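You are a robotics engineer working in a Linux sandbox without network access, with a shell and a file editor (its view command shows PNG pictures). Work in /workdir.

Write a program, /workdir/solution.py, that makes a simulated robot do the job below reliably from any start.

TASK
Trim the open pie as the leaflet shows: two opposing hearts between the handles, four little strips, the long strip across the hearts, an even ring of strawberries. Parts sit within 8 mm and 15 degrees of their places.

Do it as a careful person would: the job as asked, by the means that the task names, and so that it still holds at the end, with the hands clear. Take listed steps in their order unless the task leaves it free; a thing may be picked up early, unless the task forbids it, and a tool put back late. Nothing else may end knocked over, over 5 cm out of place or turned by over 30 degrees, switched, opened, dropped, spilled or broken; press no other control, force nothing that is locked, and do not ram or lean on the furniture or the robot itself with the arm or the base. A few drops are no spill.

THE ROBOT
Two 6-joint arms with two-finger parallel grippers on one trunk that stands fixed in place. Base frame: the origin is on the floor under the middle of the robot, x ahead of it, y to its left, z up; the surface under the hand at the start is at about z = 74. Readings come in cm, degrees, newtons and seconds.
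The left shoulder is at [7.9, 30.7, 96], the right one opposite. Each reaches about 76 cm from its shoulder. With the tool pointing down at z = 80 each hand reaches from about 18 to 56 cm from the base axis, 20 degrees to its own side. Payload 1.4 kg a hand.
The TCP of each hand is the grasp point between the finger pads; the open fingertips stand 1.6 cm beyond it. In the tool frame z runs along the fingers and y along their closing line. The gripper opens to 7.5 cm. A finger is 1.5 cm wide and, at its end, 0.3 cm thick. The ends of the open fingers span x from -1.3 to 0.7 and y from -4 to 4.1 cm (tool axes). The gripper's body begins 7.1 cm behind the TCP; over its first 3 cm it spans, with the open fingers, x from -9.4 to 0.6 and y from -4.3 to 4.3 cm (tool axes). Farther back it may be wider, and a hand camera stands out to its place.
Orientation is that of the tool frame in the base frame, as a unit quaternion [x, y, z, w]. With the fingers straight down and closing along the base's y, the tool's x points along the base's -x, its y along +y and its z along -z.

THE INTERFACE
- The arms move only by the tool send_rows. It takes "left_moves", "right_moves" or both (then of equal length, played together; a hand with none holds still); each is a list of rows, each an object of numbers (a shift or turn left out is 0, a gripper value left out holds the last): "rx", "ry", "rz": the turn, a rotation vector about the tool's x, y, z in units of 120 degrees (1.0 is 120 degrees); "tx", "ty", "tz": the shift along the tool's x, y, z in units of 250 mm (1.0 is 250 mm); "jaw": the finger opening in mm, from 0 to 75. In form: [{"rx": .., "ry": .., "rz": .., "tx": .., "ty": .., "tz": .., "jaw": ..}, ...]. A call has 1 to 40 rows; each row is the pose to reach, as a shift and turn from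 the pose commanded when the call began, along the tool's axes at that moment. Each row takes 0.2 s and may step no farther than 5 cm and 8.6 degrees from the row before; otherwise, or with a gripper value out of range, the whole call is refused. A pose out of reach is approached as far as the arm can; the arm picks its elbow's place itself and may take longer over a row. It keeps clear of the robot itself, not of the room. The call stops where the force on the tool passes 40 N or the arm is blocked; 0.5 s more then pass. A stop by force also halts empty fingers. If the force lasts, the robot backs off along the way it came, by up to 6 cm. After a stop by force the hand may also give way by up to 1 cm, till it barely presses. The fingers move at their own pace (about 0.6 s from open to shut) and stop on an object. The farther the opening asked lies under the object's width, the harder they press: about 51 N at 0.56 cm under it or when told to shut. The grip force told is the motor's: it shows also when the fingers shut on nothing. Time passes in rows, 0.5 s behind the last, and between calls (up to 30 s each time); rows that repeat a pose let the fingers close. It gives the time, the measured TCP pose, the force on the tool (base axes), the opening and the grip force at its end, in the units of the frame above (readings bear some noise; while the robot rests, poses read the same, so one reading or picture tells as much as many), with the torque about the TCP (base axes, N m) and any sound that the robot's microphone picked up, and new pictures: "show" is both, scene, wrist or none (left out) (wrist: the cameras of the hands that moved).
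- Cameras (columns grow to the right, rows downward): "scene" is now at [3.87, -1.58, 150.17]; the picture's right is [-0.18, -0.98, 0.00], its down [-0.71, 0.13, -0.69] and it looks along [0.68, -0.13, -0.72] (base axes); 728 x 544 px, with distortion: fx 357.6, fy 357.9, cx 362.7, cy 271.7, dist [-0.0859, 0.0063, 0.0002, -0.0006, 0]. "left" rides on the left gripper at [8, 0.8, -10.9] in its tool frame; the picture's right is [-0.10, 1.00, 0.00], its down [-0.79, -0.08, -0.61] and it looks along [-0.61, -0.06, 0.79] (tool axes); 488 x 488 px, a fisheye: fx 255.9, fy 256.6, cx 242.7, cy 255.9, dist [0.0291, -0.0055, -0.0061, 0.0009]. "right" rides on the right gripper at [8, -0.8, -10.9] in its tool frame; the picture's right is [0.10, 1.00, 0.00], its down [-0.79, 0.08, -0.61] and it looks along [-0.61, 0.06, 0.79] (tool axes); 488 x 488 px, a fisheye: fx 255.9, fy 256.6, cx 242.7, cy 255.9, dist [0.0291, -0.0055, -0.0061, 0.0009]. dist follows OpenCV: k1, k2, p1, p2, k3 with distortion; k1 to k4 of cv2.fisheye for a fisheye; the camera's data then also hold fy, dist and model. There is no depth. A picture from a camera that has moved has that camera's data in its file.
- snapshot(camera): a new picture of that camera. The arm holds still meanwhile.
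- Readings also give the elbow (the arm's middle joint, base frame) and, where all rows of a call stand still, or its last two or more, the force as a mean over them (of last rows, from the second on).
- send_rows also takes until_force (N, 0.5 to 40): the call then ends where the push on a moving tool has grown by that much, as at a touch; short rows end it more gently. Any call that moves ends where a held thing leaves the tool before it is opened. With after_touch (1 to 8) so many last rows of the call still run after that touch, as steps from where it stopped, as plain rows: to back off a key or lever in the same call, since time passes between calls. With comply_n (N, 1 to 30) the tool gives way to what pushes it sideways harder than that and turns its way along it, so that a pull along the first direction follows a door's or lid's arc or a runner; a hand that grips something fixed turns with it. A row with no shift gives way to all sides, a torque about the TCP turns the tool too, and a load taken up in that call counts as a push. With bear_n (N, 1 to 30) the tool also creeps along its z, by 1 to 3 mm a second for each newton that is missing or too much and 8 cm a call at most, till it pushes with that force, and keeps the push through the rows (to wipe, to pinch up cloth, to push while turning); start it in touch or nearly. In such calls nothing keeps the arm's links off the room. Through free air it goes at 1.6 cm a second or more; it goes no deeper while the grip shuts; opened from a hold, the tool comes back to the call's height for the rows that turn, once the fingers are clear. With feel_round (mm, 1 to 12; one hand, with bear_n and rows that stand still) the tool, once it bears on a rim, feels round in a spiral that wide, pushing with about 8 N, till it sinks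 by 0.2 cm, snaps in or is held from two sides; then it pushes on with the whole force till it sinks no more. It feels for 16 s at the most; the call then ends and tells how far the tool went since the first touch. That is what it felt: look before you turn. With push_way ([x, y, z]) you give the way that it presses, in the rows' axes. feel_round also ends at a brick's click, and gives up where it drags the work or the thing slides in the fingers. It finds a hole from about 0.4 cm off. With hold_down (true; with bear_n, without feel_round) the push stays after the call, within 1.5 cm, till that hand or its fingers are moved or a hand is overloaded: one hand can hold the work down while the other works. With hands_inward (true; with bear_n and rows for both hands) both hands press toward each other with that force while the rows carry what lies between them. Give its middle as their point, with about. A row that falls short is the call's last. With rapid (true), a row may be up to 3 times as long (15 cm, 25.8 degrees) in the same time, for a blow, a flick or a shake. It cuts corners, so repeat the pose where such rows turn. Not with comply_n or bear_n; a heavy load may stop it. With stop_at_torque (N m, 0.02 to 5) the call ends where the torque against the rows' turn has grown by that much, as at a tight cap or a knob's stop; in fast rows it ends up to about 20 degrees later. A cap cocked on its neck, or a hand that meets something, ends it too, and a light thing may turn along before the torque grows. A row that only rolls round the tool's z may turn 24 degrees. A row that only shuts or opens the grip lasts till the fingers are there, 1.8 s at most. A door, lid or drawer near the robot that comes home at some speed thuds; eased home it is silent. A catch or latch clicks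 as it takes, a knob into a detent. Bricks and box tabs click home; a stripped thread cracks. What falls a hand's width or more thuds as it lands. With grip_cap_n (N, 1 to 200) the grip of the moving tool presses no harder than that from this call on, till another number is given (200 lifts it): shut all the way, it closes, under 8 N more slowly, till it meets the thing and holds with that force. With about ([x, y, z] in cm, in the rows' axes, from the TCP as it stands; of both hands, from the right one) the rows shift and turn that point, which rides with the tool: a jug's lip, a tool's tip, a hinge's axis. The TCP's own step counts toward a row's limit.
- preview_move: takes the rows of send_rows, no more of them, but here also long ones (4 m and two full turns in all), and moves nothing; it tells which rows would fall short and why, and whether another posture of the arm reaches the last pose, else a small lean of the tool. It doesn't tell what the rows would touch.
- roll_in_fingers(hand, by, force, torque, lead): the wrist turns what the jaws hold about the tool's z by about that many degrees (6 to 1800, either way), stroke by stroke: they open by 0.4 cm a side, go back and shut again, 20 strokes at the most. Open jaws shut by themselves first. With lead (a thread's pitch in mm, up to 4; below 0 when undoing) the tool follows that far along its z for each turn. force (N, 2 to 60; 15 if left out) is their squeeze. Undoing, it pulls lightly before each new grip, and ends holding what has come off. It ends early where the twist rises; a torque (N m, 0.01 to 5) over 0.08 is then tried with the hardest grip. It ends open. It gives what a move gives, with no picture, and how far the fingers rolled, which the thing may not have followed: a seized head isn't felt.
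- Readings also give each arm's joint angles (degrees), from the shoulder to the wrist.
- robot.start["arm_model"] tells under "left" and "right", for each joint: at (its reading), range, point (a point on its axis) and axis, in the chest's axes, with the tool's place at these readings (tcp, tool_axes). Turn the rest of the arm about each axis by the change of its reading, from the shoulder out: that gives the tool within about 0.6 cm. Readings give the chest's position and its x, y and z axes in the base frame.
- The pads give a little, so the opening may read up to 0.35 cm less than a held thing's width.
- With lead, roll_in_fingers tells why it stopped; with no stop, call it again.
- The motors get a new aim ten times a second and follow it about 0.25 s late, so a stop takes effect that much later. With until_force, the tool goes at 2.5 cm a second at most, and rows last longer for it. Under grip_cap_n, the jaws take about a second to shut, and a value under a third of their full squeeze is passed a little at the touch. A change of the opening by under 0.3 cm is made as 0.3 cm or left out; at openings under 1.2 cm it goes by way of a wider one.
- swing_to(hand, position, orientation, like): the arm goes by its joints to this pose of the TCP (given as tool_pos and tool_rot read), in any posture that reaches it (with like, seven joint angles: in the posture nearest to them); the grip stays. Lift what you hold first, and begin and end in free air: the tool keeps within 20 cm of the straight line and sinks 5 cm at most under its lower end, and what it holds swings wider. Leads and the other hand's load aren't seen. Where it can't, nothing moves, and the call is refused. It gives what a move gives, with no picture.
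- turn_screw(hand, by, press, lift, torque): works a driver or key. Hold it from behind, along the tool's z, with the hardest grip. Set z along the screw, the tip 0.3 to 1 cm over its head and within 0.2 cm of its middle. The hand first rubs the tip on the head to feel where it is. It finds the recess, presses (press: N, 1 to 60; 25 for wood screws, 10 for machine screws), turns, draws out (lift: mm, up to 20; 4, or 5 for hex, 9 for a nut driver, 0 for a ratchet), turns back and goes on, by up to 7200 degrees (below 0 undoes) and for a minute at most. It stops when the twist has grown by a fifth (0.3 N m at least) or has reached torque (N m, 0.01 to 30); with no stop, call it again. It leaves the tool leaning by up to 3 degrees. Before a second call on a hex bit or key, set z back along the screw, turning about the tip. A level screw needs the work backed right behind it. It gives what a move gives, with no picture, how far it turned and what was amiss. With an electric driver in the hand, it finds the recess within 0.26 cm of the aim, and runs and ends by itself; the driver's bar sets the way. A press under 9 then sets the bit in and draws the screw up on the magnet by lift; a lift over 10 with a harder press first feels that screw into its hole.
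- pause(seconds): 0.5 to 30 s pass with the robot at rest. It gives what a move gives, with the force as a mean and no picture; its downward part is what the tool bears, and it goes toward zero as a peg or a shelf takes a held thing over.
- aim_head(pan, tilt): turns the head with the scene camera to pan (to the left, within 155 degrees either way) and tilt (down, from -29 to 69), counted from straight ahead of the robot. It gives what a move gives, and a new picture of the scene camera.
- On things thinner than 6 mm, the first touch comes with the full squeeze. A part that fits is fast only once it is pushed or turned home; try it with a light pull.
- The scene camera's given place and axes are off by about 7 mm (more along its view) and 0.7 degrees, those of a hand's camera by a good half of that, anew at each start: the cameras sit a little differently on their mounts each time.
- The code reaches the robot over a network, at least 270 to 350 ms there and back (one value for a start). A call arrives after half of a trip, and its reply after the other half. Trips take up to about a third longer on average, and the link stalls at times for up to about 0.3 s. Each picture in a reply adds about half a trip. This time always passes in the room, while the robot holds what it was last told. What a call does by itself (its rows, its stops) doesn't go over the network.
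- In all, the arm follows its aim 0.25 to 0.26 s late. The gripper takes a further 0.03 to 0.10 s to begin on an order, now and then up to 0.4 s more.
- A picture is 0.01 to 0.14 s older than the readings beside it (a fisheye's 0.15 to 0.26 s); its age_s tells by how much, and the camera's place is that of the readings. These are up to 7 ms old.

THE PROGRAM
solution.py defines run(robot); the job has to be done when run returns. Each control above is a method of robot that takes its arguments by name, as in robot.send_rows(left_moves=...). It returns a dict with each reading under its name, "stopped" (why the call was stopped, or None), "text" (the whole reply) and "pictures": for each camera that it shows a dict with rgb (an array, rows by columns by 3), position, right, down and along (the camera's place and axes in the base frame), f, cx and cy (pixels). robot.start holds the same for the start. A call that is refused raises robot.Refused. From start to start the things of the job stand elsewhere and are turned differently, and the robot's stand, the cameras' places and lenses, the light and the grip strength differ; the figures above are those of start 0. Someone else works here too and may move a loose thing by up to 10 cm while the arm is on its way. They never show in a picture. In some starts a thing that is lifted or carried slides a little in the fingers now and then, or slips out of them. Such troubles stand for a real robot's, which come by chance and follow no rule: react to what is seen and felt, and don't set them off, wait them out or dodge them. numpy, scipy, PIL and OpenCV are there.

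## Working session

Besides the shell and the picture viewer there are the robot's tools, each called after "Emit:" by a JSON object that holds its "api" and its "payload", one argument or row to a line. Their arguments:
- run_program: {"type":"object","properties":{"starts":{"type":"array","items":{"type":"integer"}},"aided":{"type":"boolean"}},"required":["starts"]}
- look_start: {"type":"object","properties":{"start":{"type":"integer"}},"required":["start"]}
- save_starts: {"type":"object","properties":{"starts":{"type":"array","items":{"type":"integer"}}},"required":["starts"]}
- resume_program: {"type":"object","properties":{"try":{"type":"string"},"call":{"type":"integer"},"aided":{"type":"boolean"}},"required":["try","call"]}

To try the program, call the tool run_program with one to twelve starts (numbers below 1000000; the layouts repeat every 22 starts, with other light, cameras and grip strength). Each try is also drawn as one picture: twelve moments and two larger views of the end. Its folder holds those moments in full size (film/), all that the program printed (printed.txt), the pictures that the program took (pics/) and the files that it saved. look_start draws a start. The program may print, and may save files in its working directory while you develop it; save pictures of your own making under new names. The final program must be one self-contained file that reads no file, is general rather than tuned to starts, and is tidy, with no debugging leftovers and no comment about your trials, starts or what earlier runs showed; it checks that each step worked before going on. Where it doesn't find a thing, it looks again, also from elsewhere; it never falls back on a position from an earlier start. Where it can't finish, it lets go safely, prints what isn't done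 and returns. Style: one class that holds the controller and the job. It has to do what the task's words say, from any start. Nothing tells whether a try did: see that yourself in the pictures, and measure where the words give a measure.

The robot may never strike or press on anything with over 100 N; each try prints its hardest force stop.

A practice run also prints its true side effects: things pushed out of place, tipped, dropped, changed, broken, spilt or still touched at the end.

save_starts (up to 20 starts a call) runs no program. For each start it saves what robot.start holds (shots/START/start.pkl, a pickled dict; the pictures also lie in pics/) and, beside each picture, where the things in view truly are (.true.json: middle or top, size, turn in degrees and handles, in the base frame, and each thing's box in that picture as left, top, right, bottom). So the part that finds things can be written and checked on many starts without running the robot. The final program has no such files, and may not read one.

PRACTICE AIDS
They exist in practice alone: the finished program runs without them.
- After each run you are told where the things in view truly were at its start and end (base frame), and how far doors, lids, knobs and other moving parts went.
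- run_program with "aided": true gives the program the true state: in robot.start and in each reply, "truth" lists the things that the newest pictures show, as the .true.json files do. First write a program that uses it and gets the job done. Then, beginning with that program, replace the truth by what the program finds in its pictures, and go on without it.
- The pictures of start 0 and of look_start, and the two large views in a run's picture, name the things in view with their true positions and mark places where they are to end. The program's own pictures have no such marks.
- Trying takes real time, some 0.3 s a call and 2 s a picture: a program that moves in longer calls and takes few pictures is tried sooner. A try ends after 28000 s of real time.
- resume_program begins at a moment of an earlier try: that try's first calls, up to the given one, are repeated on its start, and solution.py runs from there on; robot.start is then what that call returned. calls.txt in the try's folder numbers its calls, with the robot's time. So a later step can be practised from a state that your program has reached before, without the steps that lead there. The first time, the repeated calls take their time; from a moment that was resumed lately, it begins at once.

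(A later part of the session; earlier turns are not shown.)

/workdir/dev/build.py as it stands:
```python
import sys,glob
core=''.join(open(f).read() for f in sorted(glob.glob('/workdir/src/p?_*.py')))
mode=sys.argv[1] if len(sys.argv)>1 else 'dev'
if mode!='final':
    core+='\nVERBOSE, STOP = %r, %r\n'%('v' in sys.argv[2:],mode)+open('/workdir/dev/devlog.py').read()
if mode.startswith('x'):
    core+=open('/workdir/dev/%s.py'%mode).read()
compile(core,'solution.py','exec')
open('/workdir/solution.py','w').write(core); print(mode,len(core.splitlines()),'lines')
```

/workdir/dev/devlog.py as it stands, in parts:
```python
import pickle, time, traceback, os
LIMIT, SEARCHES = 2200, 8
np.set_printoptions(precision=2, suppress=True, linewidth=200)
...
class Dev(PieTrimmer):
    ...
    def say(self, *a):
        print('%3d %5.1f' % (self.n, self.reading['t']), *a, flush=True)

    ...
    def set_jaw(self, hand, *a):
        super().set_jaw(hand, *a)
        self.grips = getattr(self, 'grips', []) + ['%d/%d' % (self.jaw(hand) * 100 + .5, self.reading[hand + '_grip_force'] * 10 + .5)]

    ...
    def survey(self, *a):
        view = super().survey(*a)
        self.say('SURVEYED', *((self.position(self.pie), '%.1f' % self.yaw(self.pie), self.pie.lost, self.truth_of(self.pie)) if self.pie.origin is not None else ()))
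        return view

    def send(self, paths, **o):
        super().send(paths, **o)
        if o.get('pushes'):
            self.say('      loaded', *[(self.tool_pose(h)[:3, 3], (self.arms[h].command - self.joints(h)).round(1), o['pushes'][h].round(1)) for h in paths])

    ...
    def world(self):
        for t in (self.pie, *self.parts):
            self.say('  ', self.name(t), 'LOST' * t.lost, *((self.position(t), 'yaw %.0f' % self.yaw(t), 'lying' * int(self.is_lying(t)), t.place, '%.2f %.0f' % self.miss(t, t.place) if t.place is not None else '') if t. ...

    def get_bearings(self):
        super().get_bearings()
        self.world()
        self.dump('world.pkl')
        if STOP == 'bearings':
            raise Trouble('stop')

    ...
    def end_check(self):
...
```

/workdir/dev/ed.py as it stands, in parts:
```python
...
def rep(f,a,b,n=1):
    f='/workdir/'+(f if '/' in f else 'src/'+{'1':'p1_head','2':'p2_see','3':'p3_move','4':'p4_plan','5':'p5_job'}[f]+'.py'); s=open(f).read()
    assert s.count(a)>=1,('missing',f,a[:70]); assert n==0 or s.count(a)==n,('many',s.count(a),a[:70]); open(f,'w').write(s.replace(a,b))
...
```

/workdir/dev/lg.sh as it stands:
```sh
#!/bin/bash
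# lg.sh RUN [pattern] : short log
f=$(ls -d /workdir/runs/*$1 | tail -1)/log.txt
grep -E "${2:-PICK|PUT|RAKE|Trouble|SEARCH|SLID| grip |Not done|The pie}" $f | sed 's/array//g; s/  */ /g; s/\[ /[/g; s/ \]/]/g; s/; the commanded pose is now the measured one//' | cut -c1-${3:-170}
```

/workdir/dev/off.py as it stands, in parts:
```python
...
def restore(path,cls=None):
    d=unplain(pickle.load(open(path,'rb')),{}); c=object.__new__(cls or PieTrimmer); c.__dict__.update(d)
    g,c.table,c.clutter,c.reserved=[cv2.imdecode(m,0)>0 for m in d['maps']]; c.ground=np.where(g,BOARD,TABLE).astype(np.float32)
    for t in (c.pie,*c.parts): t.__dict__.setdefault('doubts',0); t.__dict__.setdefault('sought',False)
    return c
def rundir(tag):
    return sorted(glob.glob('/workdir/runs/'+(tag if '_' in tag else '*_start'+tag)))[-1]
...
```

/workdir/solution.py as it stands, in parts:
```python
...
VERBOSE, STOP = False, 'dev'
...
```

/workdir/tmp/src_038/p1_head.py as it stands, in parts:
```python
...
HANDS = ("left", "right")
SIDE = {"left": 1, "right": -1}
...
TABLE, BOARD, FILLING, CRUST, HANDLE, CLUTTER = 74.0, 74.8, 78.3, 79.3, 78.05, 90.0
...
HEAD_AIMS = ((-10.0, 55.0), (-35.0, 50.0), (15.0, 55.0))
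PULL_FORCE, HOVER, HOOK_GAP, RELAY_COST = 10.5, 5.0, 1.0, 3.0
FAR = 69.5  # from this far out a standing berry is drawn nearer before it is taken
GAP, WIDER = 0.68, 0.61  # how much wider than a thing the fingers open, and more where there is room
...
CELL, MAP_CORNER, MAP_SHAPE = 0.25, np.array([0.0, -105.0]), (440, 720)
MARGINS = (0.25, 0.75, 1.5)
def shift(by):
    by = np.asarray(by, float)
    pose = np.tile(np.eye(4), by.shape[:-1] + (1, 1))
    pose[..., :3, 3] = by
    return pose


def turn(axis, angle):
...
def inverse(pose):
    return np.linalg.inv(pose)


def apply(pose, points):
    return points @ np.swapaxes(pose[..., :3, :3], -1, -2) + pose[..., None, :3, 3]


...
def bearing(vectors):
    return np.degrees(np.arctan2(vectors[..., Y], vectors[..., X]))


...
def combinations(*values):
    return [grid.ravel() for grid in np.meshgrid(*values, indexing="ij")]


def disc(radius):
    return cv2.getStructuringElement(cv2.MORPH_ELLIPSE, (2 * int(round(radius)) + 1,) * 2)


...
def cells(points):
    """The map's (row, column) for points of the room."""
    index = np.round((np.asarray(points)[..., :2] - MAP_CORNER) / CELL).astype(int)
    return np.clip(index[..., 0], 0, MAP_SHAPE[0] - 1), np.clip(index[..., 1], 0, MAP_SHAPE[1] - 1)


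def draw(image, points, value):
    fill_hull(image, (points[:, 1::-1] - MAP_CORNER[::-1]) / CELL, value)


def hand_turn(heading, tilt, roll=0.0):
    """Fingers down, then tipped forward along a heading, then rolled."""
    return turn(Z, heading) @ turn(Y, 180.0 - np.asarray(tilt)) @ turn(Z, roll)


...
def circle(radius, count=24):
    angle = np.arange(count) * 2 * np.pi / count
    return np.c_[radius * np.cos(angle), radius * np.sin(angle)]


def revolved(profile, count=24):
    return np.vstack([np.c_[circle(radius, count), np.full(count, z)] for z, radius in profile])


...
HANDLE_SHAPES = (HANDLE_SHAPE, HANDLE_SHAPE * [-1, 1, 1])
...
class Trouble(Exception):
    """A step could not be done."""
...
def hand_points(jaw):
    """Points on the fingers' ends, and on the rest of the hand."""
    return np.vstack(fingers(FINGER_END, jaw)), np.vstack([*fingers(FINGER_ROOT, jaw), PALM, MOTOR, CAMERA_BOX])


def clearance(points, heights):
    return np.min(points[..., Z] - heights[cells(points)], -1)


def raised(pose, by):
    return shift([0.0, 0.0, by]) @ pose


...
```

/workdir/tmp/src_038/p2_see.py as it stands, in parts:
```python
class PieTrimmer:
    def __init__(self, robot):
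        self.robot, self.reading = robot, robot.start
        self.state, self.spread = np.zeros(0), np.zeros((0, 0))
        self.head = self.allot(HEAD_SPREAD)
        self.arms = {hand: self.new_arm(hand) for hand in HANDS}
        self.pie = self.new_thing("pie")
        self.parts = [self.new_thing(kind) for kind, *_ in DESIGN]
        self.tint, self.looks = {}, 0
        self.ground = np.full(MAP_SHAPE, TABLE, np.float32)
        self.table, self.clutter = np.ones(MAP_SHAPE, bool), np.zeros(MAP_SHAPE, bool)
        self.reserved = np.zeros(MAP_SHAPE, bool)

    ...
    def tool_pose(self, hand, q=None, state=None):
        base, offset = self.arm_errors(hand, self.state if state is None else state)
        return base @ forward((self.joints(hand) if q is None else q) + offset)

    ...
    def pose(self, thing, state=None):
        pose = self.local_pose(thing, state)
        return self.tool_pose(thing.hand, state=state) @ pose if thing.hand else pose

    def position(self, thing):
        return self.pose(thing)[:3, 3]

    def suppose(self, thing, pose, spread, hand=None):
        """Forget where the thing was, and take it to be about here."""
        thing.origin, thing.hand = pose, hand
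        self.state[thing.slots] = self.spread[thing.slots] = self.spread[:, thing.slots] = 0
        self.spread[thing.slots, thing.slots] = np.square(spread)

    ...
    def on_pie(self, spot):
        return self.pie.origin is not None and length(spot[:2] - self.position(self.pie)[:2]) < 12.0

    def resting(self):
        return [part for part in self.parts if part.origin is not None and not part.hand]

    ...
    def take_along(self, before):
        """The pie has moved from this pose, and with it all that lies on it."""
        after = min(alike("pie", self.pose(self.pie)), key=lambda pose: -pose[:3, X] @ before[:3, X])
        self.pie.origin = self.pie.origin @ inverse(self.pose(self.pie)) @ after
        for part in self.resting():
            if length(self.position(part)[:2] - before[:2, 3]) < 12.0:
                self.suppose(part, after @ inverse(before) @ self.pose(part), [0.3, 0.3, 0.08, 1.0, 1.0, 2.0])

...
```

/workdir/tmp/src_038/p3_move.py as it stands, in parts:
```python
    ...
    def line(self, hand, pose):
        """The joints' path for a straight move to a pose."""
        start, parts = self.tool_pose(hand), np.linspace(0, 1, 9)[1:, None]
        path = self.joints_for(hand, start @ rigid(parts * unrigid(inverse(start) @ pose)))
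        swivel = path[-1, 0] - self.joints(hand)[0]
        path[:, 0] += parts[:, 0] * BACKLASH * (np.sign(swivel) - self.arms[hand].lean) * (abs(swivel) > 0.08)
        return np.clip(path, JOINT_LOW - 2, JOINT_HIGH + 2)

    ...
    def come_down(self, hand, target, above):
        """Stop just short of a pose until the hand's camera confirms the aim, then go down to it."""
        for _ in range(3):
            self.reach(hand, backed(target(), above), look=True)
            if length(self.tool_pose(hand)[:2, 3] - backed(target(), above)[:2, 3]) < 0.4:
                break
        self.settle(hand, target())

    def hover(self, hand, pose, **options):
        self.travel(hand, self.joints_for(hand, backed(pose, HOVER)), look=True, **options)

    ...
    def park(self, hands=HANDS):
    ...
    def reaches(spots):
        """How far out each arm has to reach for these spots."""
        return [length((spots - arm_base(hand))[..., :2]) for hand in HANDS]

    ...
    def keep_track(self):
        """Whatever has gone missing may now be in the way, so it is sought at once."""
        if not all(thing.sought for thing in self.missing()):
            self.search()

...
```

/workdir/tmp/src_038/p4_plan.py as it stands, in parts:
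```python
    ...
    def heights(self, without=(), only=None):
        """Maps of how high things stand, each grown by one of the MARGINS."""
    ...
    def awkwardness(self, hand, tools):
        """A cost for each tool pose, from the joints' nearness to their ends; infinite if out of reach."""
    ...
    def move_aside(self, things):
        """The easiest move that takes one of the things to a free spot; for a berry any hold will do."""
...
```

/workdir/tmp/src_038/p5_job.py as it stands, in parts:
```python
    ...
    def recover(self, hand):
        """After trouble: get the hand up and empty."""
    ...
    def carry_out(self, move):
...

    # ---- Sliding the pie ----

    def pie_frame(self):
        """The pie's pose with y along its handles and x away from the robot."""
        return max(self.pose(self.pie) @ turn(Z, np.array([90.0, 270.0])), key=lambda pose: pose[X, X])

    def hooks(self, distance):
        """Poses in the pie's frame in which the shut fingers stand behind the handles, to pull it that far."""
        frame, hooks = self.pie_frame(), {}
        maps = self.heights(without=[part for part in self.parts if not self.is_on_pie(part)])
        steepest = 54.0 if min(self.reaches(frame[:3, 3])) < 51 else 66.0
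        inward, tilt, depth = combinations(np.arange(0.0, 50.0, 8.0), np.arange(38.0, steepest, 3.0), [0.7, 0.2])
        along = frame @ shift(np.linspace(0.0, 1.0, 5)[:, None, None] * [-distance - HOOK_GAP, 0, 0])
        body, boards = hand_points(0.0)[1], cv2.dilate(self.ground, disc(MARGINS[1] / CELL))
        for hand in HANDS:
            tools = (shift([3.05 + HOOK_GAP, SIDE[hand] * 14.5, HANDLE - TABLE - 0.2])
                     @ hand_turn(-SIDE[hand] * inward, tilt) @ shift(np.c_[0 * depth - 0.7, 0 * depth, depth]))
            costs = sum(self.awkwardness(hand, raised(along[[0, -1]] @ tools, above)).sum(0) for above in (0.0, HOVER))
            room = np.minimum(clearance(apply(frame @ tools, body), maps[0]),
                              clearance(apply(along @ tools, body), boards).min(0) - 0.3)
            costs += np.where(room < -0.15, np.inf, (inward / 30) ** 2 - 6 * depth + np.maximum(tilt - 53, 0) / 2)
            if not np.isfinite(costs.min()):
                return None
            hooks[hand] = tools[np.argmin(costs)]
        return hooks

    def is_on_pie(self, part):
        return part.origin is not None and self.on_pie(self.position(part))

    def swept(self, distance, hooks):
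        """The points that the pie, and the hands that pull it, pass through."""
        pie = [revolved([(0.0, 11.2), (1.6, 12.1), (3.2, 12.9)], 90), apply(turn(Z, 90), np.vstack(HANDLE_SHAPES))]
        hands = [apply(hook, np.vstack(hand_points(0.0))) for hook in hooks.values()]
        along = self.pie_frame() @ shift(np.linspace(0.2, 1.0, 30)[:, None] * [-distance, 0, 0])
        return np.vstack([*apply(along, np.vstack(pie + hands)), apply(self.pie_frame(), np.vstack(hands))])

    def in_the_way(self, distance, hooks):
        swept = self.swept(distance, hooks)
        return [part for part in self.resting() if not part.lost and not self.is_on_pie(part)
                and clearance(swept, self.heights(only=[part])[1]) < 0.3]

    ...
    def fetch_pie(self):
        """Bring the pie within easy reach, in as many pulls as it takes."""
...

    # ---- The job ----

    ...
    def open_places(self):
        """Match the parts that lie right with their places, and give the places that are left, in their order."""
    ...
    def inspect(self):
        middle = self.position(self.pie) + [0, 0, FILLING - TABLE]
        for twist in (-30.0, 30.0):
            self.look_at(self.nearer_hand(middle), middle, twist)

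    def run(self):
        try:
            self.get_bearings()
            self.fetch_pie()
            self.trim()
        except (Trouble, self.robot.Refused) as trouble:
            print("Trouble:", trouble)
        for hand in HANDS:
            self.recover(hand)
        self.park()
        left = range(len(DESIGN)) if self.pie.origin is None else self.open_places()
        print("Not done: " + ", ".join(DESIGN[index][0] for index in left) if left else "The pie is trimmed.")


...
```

```bash
cd /workdir && for d in runs/038_*; do echo $d; grep -iE "slide_pie|pie at|pie " $d/log.txt | cut -c1-150 | head -6; done 2>/dev/null | head -70
```

```text
runs/038_start0
  3   4.2    look scene  2.1s cam [ 0.19  0.62  1.06  0.3  -0.29  0.37] seen 17 pie +pie +heart0 +heart1 +little_strip2 +little_strip3 +little_strip4 
 18  78.8    pie  [ 61.45 -14.82  74.02] yaw 90  None 
 26 104.4    look right put 0.1s cam [ 0.08 -0.01 -0.06  0.06  0.06 -0.01] seen 4 pie held True [ 0.1  -0.02  0.    0.08  0.37 -0.05]
 61 198.0    look scene  0.4s cam [-0.01  0.09  0.01  0.05  0.01  0.  ] seen 17 pie +pie
 90 278.0    look scene  0.4s cam [ 0.01  0.07 -0.    0.04 -0.    0.  ] seen 17 pie +pie
120 356.9    look scene  0.3s cam [-0.01  0.04  0.    0.02  0.    0.01] seen 17 pie +pie
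runs/038_start12
  3   4.8    look scene  2.3s cam [ 0.07  0.83  2.06  0.29 -0.12  0.27] seen 17 pie +pie +heart0 +heart1 +little_strip2 +little_strip3 +little_strip4 
 16  70.8    look right  0.2s cam [-0.02  0.15  0.06 -0.61 -0.23 -0.43] seen 8 pie -berry12
 17  74.9    look right  0.5s cam [ 0.14 -0.1  -0.01  0.08 -0.07  0.43] seen 5 pie +berry12
 20  84.7    pie  [63.1  -4.6  74.01] yaw 90  None 
 66 210.7    look scene  0.4s cam [-0.02  0.06  0.01  0.03  0.01 -0.  ] seen 17 pie +pie
 96 290.8    look scene  0.4s cam [ 0.01  0.04 -0.    0.03 -0.01  0.01] seen 17 pie +pie
runs/038_start13
  3   4.9    look scene  2.0s cam [ 0.24  1.04  1.21  1.15 -0.24  0.24] seen 17 pie +pie +heart0 +heart1 +little_strip2 +little_strip3 +little_strip4 
 19  84.3    pie  [66.4  -1.23 74.01] yaw 90  None 
 32 131.1    look right pick 0.1s cam [ 0.08 -0.05  0.03  0.28  0.12  0.16] seen 1 pie held True [-0.07  0.02 -0.04  0.32  0.43 -0.17]
 33 136.5    look right put 0.1s cam [-0.07  0.03  0.02 -0.16  0.1  -0.12] seen 4 pie held True [-0.04  0.02 -0.07  0.18  0.56 -0.07]
 34 139.2    look right put 0.1s cam [-0.06  0.05 -0.02 -0.11 -0.08 -0.04] seen 4 pie held True [-0.04  0.02 -0.09  0.09  0.64 -0.02]
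 83 274.9    look scene  0.3s cam [-0.01  0.03 -0.    0.02 -0.   -0.01] seen 17 pie +pie
runs/038_start14
  3   4.0    look scene  2.2s cam [0.04 0.64 1.   0.5  0.02 0.25] seen 17 pie +pie +heart0 +heart1 +little_strip2 +little_strip3 +little_strip4 +littl
 20  83.2    pie  [61.46 -4.33 74.02] yaw 90  None 
 47 151.8    look right pick 0.2s cam [ 0.01 -0.04  0.01  0.14  0.05  0.09] seen 4 pie held True [-0.1  -0.02 -0.02 -0.09  0.8  -0.31]
 48 156.8    look right put 0.2s cam [-0.08 -0.03 -0.04  0.15  0.15  0.14] seen 6 pie held True [-0.12  0.   -0.03  0.    0.52 -0.05]
 49 159.6    look right put 0.2s cam [ 0.03  0.09 -0.04 -0.21 -0.01  0.05] seen 6 pie held True [-0.11  0.   -0.03 -0.03  0.92 -0.3 ]
 79 243.8    look scene  0.3s cam [-0.02 -0.01 -0.   -0.    0.01  0.  ] seen 17 pie +pie
runs/038_start15
  3   4.5    look scene  2.0s cam [ 0.54  0.79  0.27  0.41 -0.53  0.71] seen 17 pie +pie +heart0 +heart1 +little_strip2 +little_strip3 +little_strip4 
 18  79.5    pie  [61.88 -4.92 74.01] yaw 90  None 
 62 202.6    look scene  0.4s cam [-0.01  0.04 -0.    0.03  0.   -0.  ] seen 17 pie +pie
 93 283.8    look scene  0.3s cam [ 0.01  0.03 -0.    0.02 -0.   -0.01] seen 17 pie +pie
102 308.1    look left put 0.1s cam [-0.    0.09  0.08 -0.34  0.03 -0.01] seen 7 pie held True [ 0.03  0.04  0.08 -0.23 -0.05 -0.85]
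103 310.8    look left put 0.1s cam [-0.07  0.04 -0.01  0.04 -0.08 -0.01] seen 6 pie held True [ 0.02  0.05  0.06 -0.5  -0.48 -0.57]
runs/038_start16
  3   3.9    look scene  2.1s cam [ 0.15  0.63 -0.37  0.79 -0.32  0.79] seen 17 pie +pie +heart0 +heart1 +little_strip2 +little_strip3 +little_strip4 
 19  80.8    pie  [ 62.58 -14.27  74.  ] yaw 90  None 
 31 109.7    look right put 0.1s cam [-0.03  0.03 -0.03 -0.11 -0.17 -0.09] seen 3 pie held True [ 0.13 -0.01  0.    0.06  0.85  0.05]
 32 112.3    look right put 0.1s cam [ 0.02 -0.06 -0.01  0.17  0.12  0.05] seen 3 pie held True [ 0.13 -0.01  0.    0.23  0.87  0.04]
 49 145.3    look right put 0.3s cam [ 0.    0.06 -0.03  0.1  -0.09  0.  ] seen 5 pie held True [-0.01 -0.01 -0.03  0.16  0.8  -0.06]
 50 148.1    look right put 0.1s cam [ 0.02 -0.01  0.01  0.04  0.06  0.15] seen 3 pie held True [-0.   -0.02 -0.05  0.17  1.15 -0.06]
runs/038_start17
  3   4.9    look scene  2.3s cam [ 0.38  0.54 -0.03 -0.02 -0.06  0.21] seen 17 pie +pie +heart0 +heart1 +little_strip2 +little_strip3 +little_strip4 
 18  80.2    pie  [61.76 -5.31 74.02] yaw 89  None 
 26 105.5    look right put 0.2s cam [ 0.04 -0.04  0.01 -0.02 -0.07 -0.  ] seen 5 pie held True [-0.02  0.03 -0.07 -0.01  0.83 -0.01]
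 27 108.4    look right put 0.1s cam [-0.04  0.02 -0.01 -0.15 -0.03 -0.05] seen 4 pie held True [-0.02  0.03 -0.08 -0.18  0.94  0.1 ]
 61 204.1    look scene  0.4s cam [ 0.09 -0.02 -0.01 -0.02 -0.05 -0.02] seen 17 pie +pie
 89 281.0    look scene  0.4s cam [ 0.05  0.02 -0.    0.01 -0.03 -0.01] seen 17 pie +pie
runs/038_start18
  3   4.6    look scene  2.2s cam [0.07 0.76 0.63 1.04 0.12 0.27] seen 17 pie +pie +heart0 +heart1 +little_strip2 +little_strip3 +little_strip4 +littl
 19  81.3    pie  [60.78  0.61 74.02] yaw 90  None 
 28 109.0    look right put 0.2s cam [-0.06 -0.06  0.03  0.06 -0.05 -0.05] seen 10 pie held True [ 0.1   0.01 -0.01  0.24  0.82 -0.04]
 44 142.5    look right pick 0.2s cam [ 0.03 -0.11  0.04  0.03  0.01  0.14] seen 4 pie held True [-0.09 -0.01 -0.07 -0.03  0.22 -0.13]
 79 241.8    look scene  0.4s cam [-0.04  0.1  -0.    0.06  0.02 -0.  ] seen 17 pie +pie
111 324.9    look scene  0.4s cam [-0.01  0.06 -0.    0.04  0.   -0.01] seen 17 pie +pie
runs/038_start19
  3   4.7    look scene  2.1s cam [ 0.15  0.67  1.35  0.33 -0.65  0.72] seen 17 pie +pie +heart0 +heart1 +little_strip2 +little_strip3 +little_strip4 
 19  80.9    pie  [61.91 -4.59 74.01] yaw 90  None 
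 48 163.2    look scene  0.4s cam [ 0.03  0.04  0.01  0.03 -0.02 -0.  ] seen 17 pie +pie
 79 245.7    look scene  0.4s cam [ 0.03  0.03  0.    0.02 -0.02 -0.  ] seen 17 pie +pie
 88 272.4    look left put 0.1s cam [ 0.03 -0.03 -0.14  0.12  0.37 -0.  ] seen 8 pie held True [ 0.11  0.01  0.05 -0.52 -0.42  0.05]
 89 275.3    look left put 0.1s cam [-0.03  0.01  0.02 -0.06 -0.18 -0.03] seen 6 pie held True [ 0.09  0.    0.02 -0.56 -1.25  0.01]
runs/038_start20
  3   4.8    look scene  2.3s cam [ 0.31  0.64  0.8   0.59 -0.58  0.57] seen 17 pie +pie +heart0 +heart1 +little_strip2 +little_strip3 +little_strip4 
 18  79.4    pie  [ 61.47 -14.87  74.01] yaw 90  None 
 31 111.2    look right put 0.2s cam [-0.    0.02  0.01 -0.06  0.09  0.06] seen 6 pie held True [ 0.02 -0.01 -0.02 -0.04  0.25  0.01]
 32 114.0    look right put 0.1s cam [ 0.01  0.03 -0.02 -0.02  0.02 -0.08] seen 6 pie held True [ 0.02 -0.01 -0.05  0.07  0.73 -0.07]
 48 143.3    look right pick 0.2s cam [ 0.04 -0.04  0.05  0.06  0.02 -0.07] seen 7 pie held True [ 0.03  0.   -0.04 -0.02  0.39 -0.06]
 49 147.1    look right put 0.1s cam [ 0.04  0.01 -0.07 -0.03 -0.13  0.21] seen 5 pie held True [ 0.03 -0.01 -0.04  0.06  0.54 -0.12]
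```

```bash
cd /workdir && for s in 0 4 12 13 14 15 16 17 18 19 20 21; do echo "== $s"; dev/lg.sh 038_start$s "SLIDE|SURVEYED" 90 | awk '{$1="";print}' | tr '\n' ';' | sed 's/ 74\.[0-9]*//g; s/SURVEYED/S/g; s/False//g; s/  */ /g' | cut -c1-420; echo; done; sed -n 150,220p dev/devlog.py
```

```text
== 0
 78.8 S [61.45 -14.82] 89.6 ; 113.2 SLIDE 20.0 [61.43 -14.81] 89.5971981195183; 198.0 S [59.23 -14.94] 90.1 ; 198.0 SLIDE 18.0 [59.23 -14.94] 90.09313263704168; 278.0 S [50.72 -15.51] 89.8 ; 278.0 SLIDE 9.0 [50.72 -15.51] 89.8130263785656; 356.9 S [45.45 -15.79] 91.1 ; 356.9 SLIDE 4.0 [45.45 -15.79] 91.12756661222834; 429.0 S [42.36 -16.03] 92.0 ;

== 4
 83.7 S [60.67 -14.33] 89.5 ; 161.7 SLIDE 19.0 [60.71 -14.3] 89.32524759971196; 251.2 S [58.09 -14.46] 88.6 ; 251.2 SLIDE 17.0 [58.09 -14.46] 88.6483318739016; 325.0 S [55.57 -14.59] 88.8 ; 325.0 SLIDE 14.0 [55.57 -14.59] 88.75292077905212; 400.5 S [49.21 -14.95] 90.3 ; 400.5 SLIDE 8.0 [49.21 -14.95] 90.30716091076174; 478.1 S [41.96 -15.4] 91.8 ;

== 12
 84.7 S [63.1 -4.6] 89.8 ; 121.2 SLIDE 19.0 [63.1 -4.58] 89.84270403708548; 210.7 S [54.31 -4.7] 88.9 ; 210.7 SLIDE 10.0 [54.31 -4.7] 88.89449627774987; 290.8 S [45.39 -4.68] 89.8 ;

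== 13
 84.3 S [66.4 -1.23] 89.6 ; 185.9 SLIDE 19.0 [66.37 -1.21] 89.51388068785043; 274.9 S [63.1 -1.16] 89.9 ; 274.9 SLIDE 16.0 [63.1 -1.16] 89.89691379293015; 353.7 S [57.5 -1.06] 90.5 ; 353.7 SLIDE 10.0 [57.5 -1.06] 90.52189299795154; 434.4 S [48.61 -1.03] 90.1 ;

== 14
 83.2 S [61.46 -4.33] 90.0 ; 165.8 SLIDE 17.0 [61.45 -4.34] 90.1502208902414; 243.8 S [58.3 -4.52] 90.1 ; 243.8 SLIDE 14.0 [58.3 -4.52] 90.05324293530532; 326.2 S [46.81 -4.91] 91.8 ;

== 15
 79.5 S [61.88 -4.92] 89.8 ; 113.6 SLIDE 18.0 [61.86 -4.94] 89.79421574037126; 202.6 S [52.35 -5.21] 89.7 ; 202.6 SLIDE 9.0 [52.35 -5.21] 89.73539141623935; 283.8 S [44.47 -5.35] 89.8 ;

== 16
 80.8 S [62.58 -14.27] 89.8 ; 155.7 SLIDE 21.0 [62.55 -14.25] 89.85564866774223; 234.6 S [58.72 -14.46] 88.9 ; 234.6 SLIDE 17.0 [58.72 -14.46] 88.94915057499577; 306.4 S [52.26 -14.77] 89.4 ; 306.4 SLIDE 11.0 [52.26 -14.77] 89.4025374960946; 378.1 S [46. -15.18] 91.4 ; 378.1 SLIDE 5.0 [46. -15.18] 91.42889146352636; 442.4 S [41.76 -15.58] 92.4 ;

== 17
 80.2 S [61.76 -5.31] 89.4 ; 114.7 SLIDE 18.0 [61.74 -5.32] 89.46258562592813; 204.1 S [52.16 -5.51] 90.2 ; 204.1 SLIDE 9.0 [52.16 -5.51] 90.17395566816342; 281.0 S [44.34 -5.8] 91.5 ;

== 18
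 81.3 S [60.78 0.61] 90.0 ; 159.6 SLIDE 13.0 [60.74 0.62] 90.05792555525143; 241.8 S [55.83 0.51] 91.0 ; 241.8 SLIDE 8.0 [55.83 0.51] 90.98166361689793; 324.9 S [48.93 0.32] 91.9 ;

== 19
 80.9 S [61.91 -4.59] 90.5 ; 80.9 SLIDE 18.0 [61.91 -4.59] 90.45617417989496; 163.2 S [57.44 -4.84] 90.7 ; 163.2 SLIDE 13.0 [57.44 -4.84] 90.72232198278328; 245.7 S [45.65 -5.25] 91.9 ;

== 20
 79.4 S [61.47 -14.87] 89.8 ; 155.6 SLIDE 20.0 [61.44 -14.85] 90.02367710565741; 235.4 S [56.04 -15.26] 89.0 ; 235.4 SLIDE 15.0 [56.04 -15.26] 89.02241555165003; 307.3 S [52.4 -15.49] 89.2 ; 307.3 SLIDE 11.0 [52.4 -15.49] 89.22820872649184; 371.9 S [49.72 -15.56] 89.8 ; 371.9 SLIDE 8.0 [49.72 -15.56] 89.78430417690757; 440.5 S [44.45 -15.8] 91.1 ;

== 21
 77.6 S [62.45 -6.09] 89.5 ; 118.7 SLIDE 19.0 [62.41 -6.05] 89.44113605251536; 205.2 S [54.61 -6.25] 89.5 ; 205.2 SLIDE 12.0 [54.61 -6.25] 89.51233639797242; 282.4 S [44.13 -6.36] 90.8 ;

    def fetch_pie(self):
        super().fetch_pie()
        if STOP == 'fetch':
            raise Trouble('stop')

    def end_check(self):
        if not self.robot.start.get('truth'):
            return
        T = self.robot.aim_head(pan=-12.0, tilt=58.0)['truth']
        T = [t for t in T if t['centre'][2] > 78]
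        pie = dict(centre=np.mean([t['centre'] for t in T], 0), yaw=self.yaw(self.pie))
        for _ in range(5):
            frame = inverse(shift(pie['centre']) @ turn(Z, pie['yaw']))
            out, twist, offs = [], [], []
            for kind, u, v, yaw in DESIGN:
                t = min((t for t in T if NAME.get(t['name']) == kind), key=lambda t: length((frame @ np.r_[t['centre'], 1])[:2] - [u, v]))
                p = (frame @ np.r_[t['centre'], 1])[:2]
                out.append((length(p - [u, v]), abs(wrap(t['yaw'] - pie['yaw'] - yaw, SYMMETRY[kind])) * (kind != 'berry'), t['tilt']))
                offs.append(p - [u, v])
                twist += [wrap(bearing(p) - bearing(np.array([u, v])))] * (kind == 'berry')
            pie['yaw'] += np.median(twist)
            good = [k for k in range(17) if out[k][0] < 2]
            pie['centre'] = np.array(pie['centre'], float)
            pie['centre'][:2] += inverse(frame)[:2, :2] @ np.mean([offs[k] for k in good], 0)
        out = np.array(out)
        print('TRUE count', len(T))
        out[7 + np.argmax(out[7:, 0]), 0] *= len(T) > 16
        print('TRUE fit', pie['centre'][:2], '%.1f' % pie['yaw'])
        self.say('ERRS', *['%.1f/%d/%d' % tuple(o) for o in out])
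        print('TRUE max %.2f cm %.0f deg tilt %.0f' % tuple(out.max(0)))

    def run(self):
        t0 = time.time()
        try:
            super().run()
        except Exception:
            print(traceback.format_exc())
        self.world()
        try:
            self.end_check()
        except Exception:
            print(traceback.format_exc())
        self.dump('end.pkl')
        pickle.dump(self.calls, open('calls.pkl', 'wb'))
        print('real %.0f s, cpu %.0f s' % (time.time() - t0, time.process_time()))


def run(robot):
    import contextlib, sys
    with open('log.txt', 'w') as f, contextlib.redirect_stdout(f):
        Dev(robot).run()
    L = open('log.txt').read().splitlines()
    print('\n'.join(x[:110] for x in L if x.startswith(('Trouble', 'Not done', 'The pie', 'real', 'Traceback', 'TRUE')))[-900:])
```

```bash
cd /workdir && cat dev/ed.py && python - <<'EOF'
import sys
sys.path.insert(0,'dev')
from ed import *
new = '''    # ---- Sliding the pie ----

    def pie_frame(self):
        """The pie's pose with y along its handles and x away from the robot. Distances count along this x."""
        return max(self.pose(self.pie) @ turn(Z, np.array([90.0, 270.0])), key=lambda pose: pose[X, X])

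    def hooks(self, distance):
        """Poses in the pie's frame in which the shut fingers stand by the handles, to slide it by a distance."""
        frame, way, hooks = self.pie_frame(), np.sign(distance), {}
        maps = self.heights(without=[part for part in self.parts if not self.is_on_pie(part)])
        steepest = 54.0 if min(self.reaches(frame[:3, 3])) < 51 else 66.0
        inward, tilt, deep = combinations(np.arange(0.0, 50.0, 8.0), np.arange(38.0, steepest, 3.0), [0, 1])
        along = frame @ shift(np.linspace(0.0, 1.0, 5)[:, None, None] * [distance + way * HOOK_GAP, 0, 0])
        body, boards = hand_points(0.0)[1], cv2.dilate(self.ground, disc(MARGINS[1] / CELL))
        for hand in HANDS:
            tools = (shift([-way * (3.05 + HOOK_GAP), SIDE[hand] * 14.5, HANDLE - TABLE - 0.2])
                     @ hand_turn(-SIDE[hand] * inward, tilt) @ shift(-HOOK_TOUCH[way][deep]))
            costs = sum(self.awkwardness(hand, raised(along[[0, -1]] @ tools, above)).sum(0) for above in (0.0, HOVER))
            room = np.minimum(clearance(apply(frame @ tools, body), maps[0]),
                              clearance(apply(along @ tools, body), boards).min(0) - 0.3)
            costs += np.where(room < -0.15, np.inf, (inward / 30) ** 2 - 3 * deep + np.maximum(tilt - 53, 0) / 2)
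            if not np.isfinite(costs.min()):
                return None
            hooks[hand] = tools[np.argmin(costs)]
        return hooks

    def is_on_pie(self, part):
        return part.origin is not None and self.on_pie(self.position(part))

    def swept(self, distance, hooks):
        """The points that the pie, and the hands that slide it, pass through."""
        pie = [revolved([(0.0, 11.2), (1.6, 12.1), (3.2, 12.9)], 90), apply(turn(Z, 90), np.vstack(HANDLE_SHAPES))]
        hands = [apply(hook, np.vstack(hand_points(0.0))) for hook in hooks.values()]
        along = self.pie_frame() @ shift(np.linspace(0.2, 1.0, 30)[:, None] * [distance, 0, 0])
        return np.vstack([*apply(along, np.vstack(pie + hands)), apply(self.pie_frame(), np.vstack(hands))])

    def in_the_way(self, distance, hooks):
        swept = self.swept(distance, hooks)
        return [part for part in self.resting() if not part.lost and not self.is_on_pie(part)
                and clearance(swept, self.heights(only=[part])[1]) < 0.3]

    def slide_pie(self, distance):
        """Pull or push the pie with a finger at each handle."""
        hooks, way = self.hooks(distance), np.sign(distance)
        self.park()
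        for hand in HANDS:
            self.hover(hand, self.pie_frame() @ hooks[hand], jaw=3.0)
            self.set_jaw(hand, 0.0)
        if self.pie.lost or self.in_the_way(distance, hooks):
            raise Trouble("the pie's way is not clear")
        for hand in HANDS:
            self.come_down(hand, lambda: self.pie_frame() @ hooks[hand], 3.0)
        frame, before = self.pie_frame(), self.pose(self.pie)
        self.home = before[:3, 3] if self.home is None else self.home
        try:
            self.drag(frame, hooks, way, abs(distance) + HOOK_GAP)
        finally:
            done = max(self.hook_progress(frame, hooks, way)[0].mean() - HOOK_GAP, 0.0)
            self.suppose(self.pie, shift(way * done * frame[:3, X]) @ before, [1.0, 1.0, 0.02, 0.02, 0.02, 5.0])
            self.take_along(before)
            for clear in ([0.0, 0.0, 0.0], -way * HOOK_GAP * frame[:3, X], [0.0, 0.0, HOVER]):
                self.send({hand: self.line(hand, shift(clear) @ self.tool_pose(hand)) for hand in HANDS}, pace=0.5)

    def hook_progress(self, frame, hooks, way):
        """How far each hand has got from where it was set down, and how far it has risen."""
        shifts = np.array([(inverse(frame) @ self.tool_pose(hand) - hooks[hand])[:3, 3] for hand in HANDS])
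        return way * shifts[:, X], shifts[:, Z]

    def drag(self, frame, hooks, way, distance):
        """Go in short steps, each with just the force that it takes, but stop before a finger leaves its handle."""
        forces, got, step, stalls = np.zeros(2), np.zeros(2), HOOK_GAP, 0
        level = rise = self.hook_progress(frame, hooks, way)[1]
        while got.mean() < distance - 0.5 and stalls < 3 and abs(rise - level).max() < 0.95:
            aims = way * np.minimum(0.7 * got + 0.3 * got.mean() + step, distance)
            pushes = np.c_[way * forces, np.zeros(2), -2.0 * np.maximum(rise - 0.5, 0)] @ frame[:3, :3].T
            paths = {hand: self.line(hand, frame @ shift([aim, 0, 0]) @ hooks[hand]) for hand, aim in zip(HANDS, aims)}
            self.send(paths, pace=0.25, pushes=dict(zip(HANDS, pushes)))
            before, (got, rise) = got, self.hook_progress(frame, hooks, way)
            progress = np.mean(got - before)
            stalls = (stalls + 1) * (progress < 0.3 and forces.max() == SLIDE_FORCE)
            forces = np.clip(forces + np.clip(3.0 * (way * aims - got), -1.5, 2.0), 0.0, SLIDE_FORCE)
            step = np.clip(2.0 * progress, 0.8, 2.0)

    def way_to_work(self):
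        """How far the pie should come so that both hands can work all over it, as far as the boards allow."""
        frame = self.pie_frame()
        boards = cv2.dilate(self.ground, disc(1.2 / CELL))
        for pull in np.arange(28.0):
            middle, further = apply(frame, np.array([[-pull, 0, 0], [-pull - 1, 0, 0]]))
            front = further[:2] + circle(11.0, 72)[20:53]
            if max(self.reaches(middle)) < 52 or further[X] < 41 or boards[cells(front)].max() > TABLE + 0.1:
                break
        return -pull if pull > 3 else 0.0

    def way_home(self):
        """How far the pie should go to stand where it stood, or a little short of that."""
        push = 0.0 if self.home is None else apply(inverse(self.pie_frame()), self.home[None])[0, X]
        return push - 1.0 if push > 3.0 else 0.0

    def clear_way(self, wanted):
        """Move aside what stands in the pie's way. Gives how far it can then be slid."""
        for _ in range(12):
            self.keep_track()
            whole = 0.0 if self.pie.lost else wanted()
            distance = next((part for part in (whole, np.clip(whole, -5.0, 5.0)) if part and self.hooks(part)), 0.0)
            if not distance:
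                break
            hooks, lane = self.hooks(distance), np.zeros(MAP_SHAPE, np.uint8)
            draw(lane, self.swept(distance, hooks), 1)
            self.reserved, blockers = lane > 0, self.in_the_way(distance, hooks)
            if not blockers:
                return distance
            move = self.move_aside(blockers)
            if move is None:
                break
            self.carry_out(move)
        return 0.0

    def move_pie(self, wanted):
        """Slide the pie in as many goes as it takes; wanted tells what is left of the way."""
        for _ in range(6):
            distance = self.clear_way(wanted)
            if not distance:
                break
            try:
                self.slide_pie(distance)
            except (Trouble, self.robot.Refused) as trouble:
                print("Trouble:", trouble)
                for hand in HANDS:
                    self.recover(hand)
            self.pie.lost = True
            self.survey(*HEAD_AIMS[0])
        self.reserved[:] = False

'''
s=open('src/p5_job.py').read()
a=s.index('    # ---- Sliding the pie ----'); b=s.index('    # ---- The job ----')
s=s[:a]+new+s[b:]
s=s.replace('''            self.get_bearings()
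            self.fetch_pie()
            self.trim()
''','''            self.get_bearings()
            for _ in range(2):
                self.move_pie(self.way_to_work)
                self.trim()
                self.move_pie(self.way_home)
                self.inspect()
                if not self.open_places():
                    break
''')
open('src/p5_job.py','w').write(s)
rep('1','PULL_FORCE, HOVER, HOOK_GAP, RELAY_COST = 10.5, 5.0, 1.0, 3.0\n','''SLIDE_FORCE, HOVER, HOOK_GAP, RELAY_COST = 10.5, 5.0, 1.0, 3.0
# Where the shut fingers touch a handle to pull (-1) and to push (1) the pie: nearer to their tips, and deeper.
HOOK_TOUCH = {-1: np.array([[0.7, 0.0, -0.2], [0.7, 0.0, -0.7]]), 1: np.array([[-1.2, 0.0, 0.8], [-1.4, 0.0, 0.6]])}
''')
rep('2','        self.tint, self.looks = {}, 0\n','        self.tint, self.looks, self.home = {}, 0, None\n')
rep('dev/devlog.py','''    def fetch_pie(self):
        super().fetch_pie()
        if STOP == 'fetch':
            raise Trouble('stop')
''','''    def move_pie(self, wanted):
        self.say('MOVE PIE', wanted.__name__)
        if wanted.__name__ == 'way_home':
            self.world()
            self.end_check('before')
        super().move_pie(wanted)
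        self.say('MOVED PIE', self.position(self.pie), 'home', self.home)
        if STOP == 'fetch' and wanted.__name__ == 'way_home':
            raise Trouble('stop')

    def trim(self):
        if STOP != 'fetch':
            super().trim()
''')
rep('dev/devlog.py','''    def end_check(self):
        if not self.robot.start.get('truth'):
            return
''','''    def end_check(self, tag=''):
        if not self.robot.start.get('truth') or STOP == 'fetch':
            return
        self.park()
''')
rep('dev/devlog.py',"print('TRUE max %.2f cm %.0f deg tilt %.0f' % tuple(out.max(0)))","print('TRUE max %.2f cm %.0f deg tilt %.0f' % tuple(out.max(0)), tag, 'pie', self.position(self.pie)[:2], 'home', self.home)")
rep('dev/devlog.py',"LIMIT, SEARCHES = 2200, 8","LIMIT, SEARCHES = 3000, 8")
EOF
grep -n "TRUE count\|TRUE fit" dev/devlog.py; sed -n 1,60p dev/off.py
```

```text
import sys
def rep(f,a,b,n=1):
    f='/workdir/'+(f if '/' in f else 'src/'+{'1':'p1_head','2':'p2_see','3':'p3_move','4':'p4_plan','5':'p5_job'}[f]+'.py'); s=open(f).read()
    assert s.count(a)>=1,('missing',f,a[:70]); assert n==0 or s.count(a)==n,('many',s.count(a),a[:70]); open(f,'w').write(s.replace(a,b))
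def between(f,a,b,new):
    f='/workdir/'+(f if '/' in f else 'src/'+{'1':'p1_head','2':'p2_see','3':'p3_move','4':'p4_plan','5':'p5_job'}[f]+'.py'); s=open(f).read()
    assert s.count(a)==1,('start',s.count(a),a); i=s.index(a); j=s.index(b,i+1) if b else len(s); open(f,'w').write(s[:i]+new+s[j:])
185:        print('TRUE count', len(T))
187:        print('TRUE fit', pie['centre'][:2], '%.1f' % pie['yaw'])
import sys,pickle,time,json,glob,os; sys.path.insert(0,'/workdir/dev')
import lib
exec(''.join(open(f).read() for f in sorted(glob.glob('/workdir/src/p?_*.py')))+'\nVERBOSE,STOP=False,""\n'+open('/workdir/dev/devlog.py').read())
def overlay(c,view,k=2,gain=1.25):
    im=cv2.resize(np.ascontiguousarray(view.lens['rgb']),None,fx=k,fy=k,interpolation=cv2.INTER_CUBIC).astype(float)*gain
    im[cv2.resize(view.hidden,None,fx=k,fy=k,interpolation=0)>0]+=[0,0,40]
    cam=c.camera_pose(view); L=[t for t in (c.pie,*c.parts) if t.origin is not None]
    if view.camera!='scene': L.append(Record(kind='fingers',origin=np.eye(4),hand=view.camera,seen=c.looks,lost=False))
    for t in L:
        rel=inverse(cam)@c.pose(t)
        if unit(rel[:3,3])[2]<.2: continue
        col=(0,255,0) if t.seen==c.looks else (255,0,255) if t.lost else (255,255,0)
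        if t.kind=='berry' and c.is_lying(t) and t.seen==c.looks: col=(0,255,255)
        for P,N,*_ in c.edges_of(view,t,inverse(rel)[:3,3]):
            for u,v in (project(view.lens,apply(rel,P))+.5)*k:
                if 0<=u<im.shape[1]-1 and 0<=v<im.shape[0]-1: im[int(v):int(v)+1+(k>1),int(u):int(u)+1+(k>1)]=col
    return im if view.camera=='scene' else im[::-1,::-1]
def mapim(c):
    im=np.zeros(MAP_SHAPE+(3,)); im[c.table]=110; im[c.ground>74.1]=(200,200,120); im[c.clutter]=(60,60,200)
    for t in (c.pie,*c.parts):
        if t.origin is not None: draw(im,apply(c.pose(t),SHAPES[t.kind]),(255,0,255) if t.lost else (0,255,255) if t.kind=='berry' and c.is_lying(t) else (200,0,0) if t.kind in('berry','pie') else (255,255,255))
    return im[::-1,::-1]
def unplain(x,memo):
    if isinstance(x,dict):
        if '__rec__' in x:
            if x['__rec__'] not in memo: memo[x['__rec__']]=Record(**{k:unplain(v,memo) for k,v in x.items() if k!='__rec__'})
            return memo[x['__rec__']]
        return {k:unplain(v,memo) for k,v in x.items()}
    if isinstance(x,list): return [unplain(v,memo) for v in x]
    return x
def restore(path,cls=None):
    d=unplain(pickle.load(open(path,'rb')),{}); c=object.__new__(cls or PieTrimmer); c.__dict__.update(d)
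    g,c.table,c.clutter,c.reserved=[cv2.imdecode(m,0)>0 for m in d['maps']]; c.ground=np.where(g,BOARD,TABLE).astype(np.float32)
    for t in (c.pie,*c.parts): t.__dict__.setdefault('doubts',0); t.__dict__.setdefault('sought',False)
    return c
def rundir(tag):
    return sorted(glob.glob('/workdir/runs/'+(tag if '_' in tag else '*_start'+tag)))[-1]
def step(tag,n,cam='*',cls=None):
    "controller before the study of call n, and its view"
    d=rundir(tag); f=glob.glob('%s/s%03d_%s.pkl'%(d,n,cam))[0]; cam=f.split('_')[-1][:-4]; c=restore(f,cls); p=c.reading['pictures'][cam]
    best=None
    for g in glob.glob('%s/pics/*_%s.json'%(d,cam)):
        j=json.load(open(g)); e=length(np.array(j['position'])-p['position'])+length(np.array(j['along'])-p['along'])+abs(j['age_s']-p['age_s'])
        if best is None or e<best[0]: best=e,g
    p['rgb']=cv2.imread(best[1][:-4]+'png')[:,:,::-1].copy()
    return c,c.make_view(cam,p)
def looks(tag): return [(int(os.path.basename(f)[1:].split('_')[0]),f.split('_')[-1][:-4]) for f in sorted(glob.glob(rundir(tag)+'/s[0-9]*.pkl'),key=lambda f:int(os.path.basename(f)[1:].split('_')[0]))]
def grid(ims,w):
    h=max(i.shape[0] for i in ims); v=max(i.shape[1] for i in ims); ims=[np.pad(i,((0,h-i.shape[0]),(0,v-i.shape[1]),(0,0))) for i in ims]; ims+=[0*ims[0]]*(-len(ims)%w)
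    return np.vstack([np.hstack(ims[i:i+w]) for i in range(0,len(ims),w)])
```

```bash
cd /workdir && cat > tmp/hk.py <<'EOF'
import sys; sys.path.insert(0,'/workdir/dev')
from off import *
for s in (0,4,12,13,14,15,16,17,18,19,20,21):
    d=rundir('038_start%d'%s); w=restore(d+'/world.pkl'); c=restore(d+'/end.pkl'); c.home=w.position(w.pie)
    dist=c.way_home(); out=[]
    for D in (dist,5.0):
        h=c.hooks(D)
        out.append(None if h is None else [(int(round(np.degrees(np.arccos(-t[2,2])))),int(round(bearing(t[:3,2]))),round(float(apply(t,hand_points(0.)[0])[:,2].min()),1)) for t in h.values()])
    print(s,c.position(c.pie)[:2].round(1),'%.1f'%dist,out)
EOF
python tmp/hk.py
```

```text
0 [ 42.3 -16. ] 18.1 [[(38, -16, 1.8), (38, 0, 1.8)], [(38, -16, 1.8), (38, 0, 1.8)]]
4 [ 42.  -15.4] 17.7 [[(38, -16, 1.8), (38, 8, 1.8)], [(38, -16, 1.8), (38, 8, 1.8)]]
12 [45.5 -4.6] 16.6 [[(38, 0, 1.8), (38, 0, 1.8)], [(38, 0, 1.8), (38, 0, 1.8)]]
13 [48.7 -1. ] 16.7 [[(38, 0, 1.8), (38, 0, 1.8)], [(38, 0, 1.8), (38, 0, 1.8)]]
14 [46.8 -4.8] 13.7 [[(38, 0, 1.8), (38, 0, 1.8)], [(38, 0, 1.8), (38, 0, 1.8)]]
15 [44.5 -5.4] 16.3 [[(38, 0, 1.8), (38, 0, 1.8)], [(38, 0, 1.8), (38, 0, 1.8)]]
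16 [ 41.9 -15.5] 19.7 [[(38, -24, 1.8), (38, 8, 1.8)], [(38, -24, 1.8), (38, 8, 1.8)]]
17 [44.4 -5.7] 16.4 [[(38, 0, 1.8), (38, 0, 1.8)], [(38, 0, 1.8), (38, 0, 1.8)]]
18 [49.   0.3] 10.8 [[(38, 0, 1.8), (38, 0, 1.8)], [(38, 0, 1.8), (38, 0, 1.8)]]
19 [45.7 -5.1] 15.2 [[(38, 0, 1.8), (38, 0, 1.8)], [(38, 0, 1.8), (38, 0, 1.8)]]
20 [ 44.5 -15.8] 16.0 [[(38, -8, 1.8), (38, 0, 1.8)], [(38, -8, 1.8), (38, 0, 1.8)]]
21 [44.2 -6.3] 17.3 [[(38, 0, 1.8), (38, 0, 1.8)], [(38, 0, 1.8), (38, 0, 1.8)]]
```

```bash
cd /workdir && python dev/build.py fetch
```

```text
fetch 1821 lines
```

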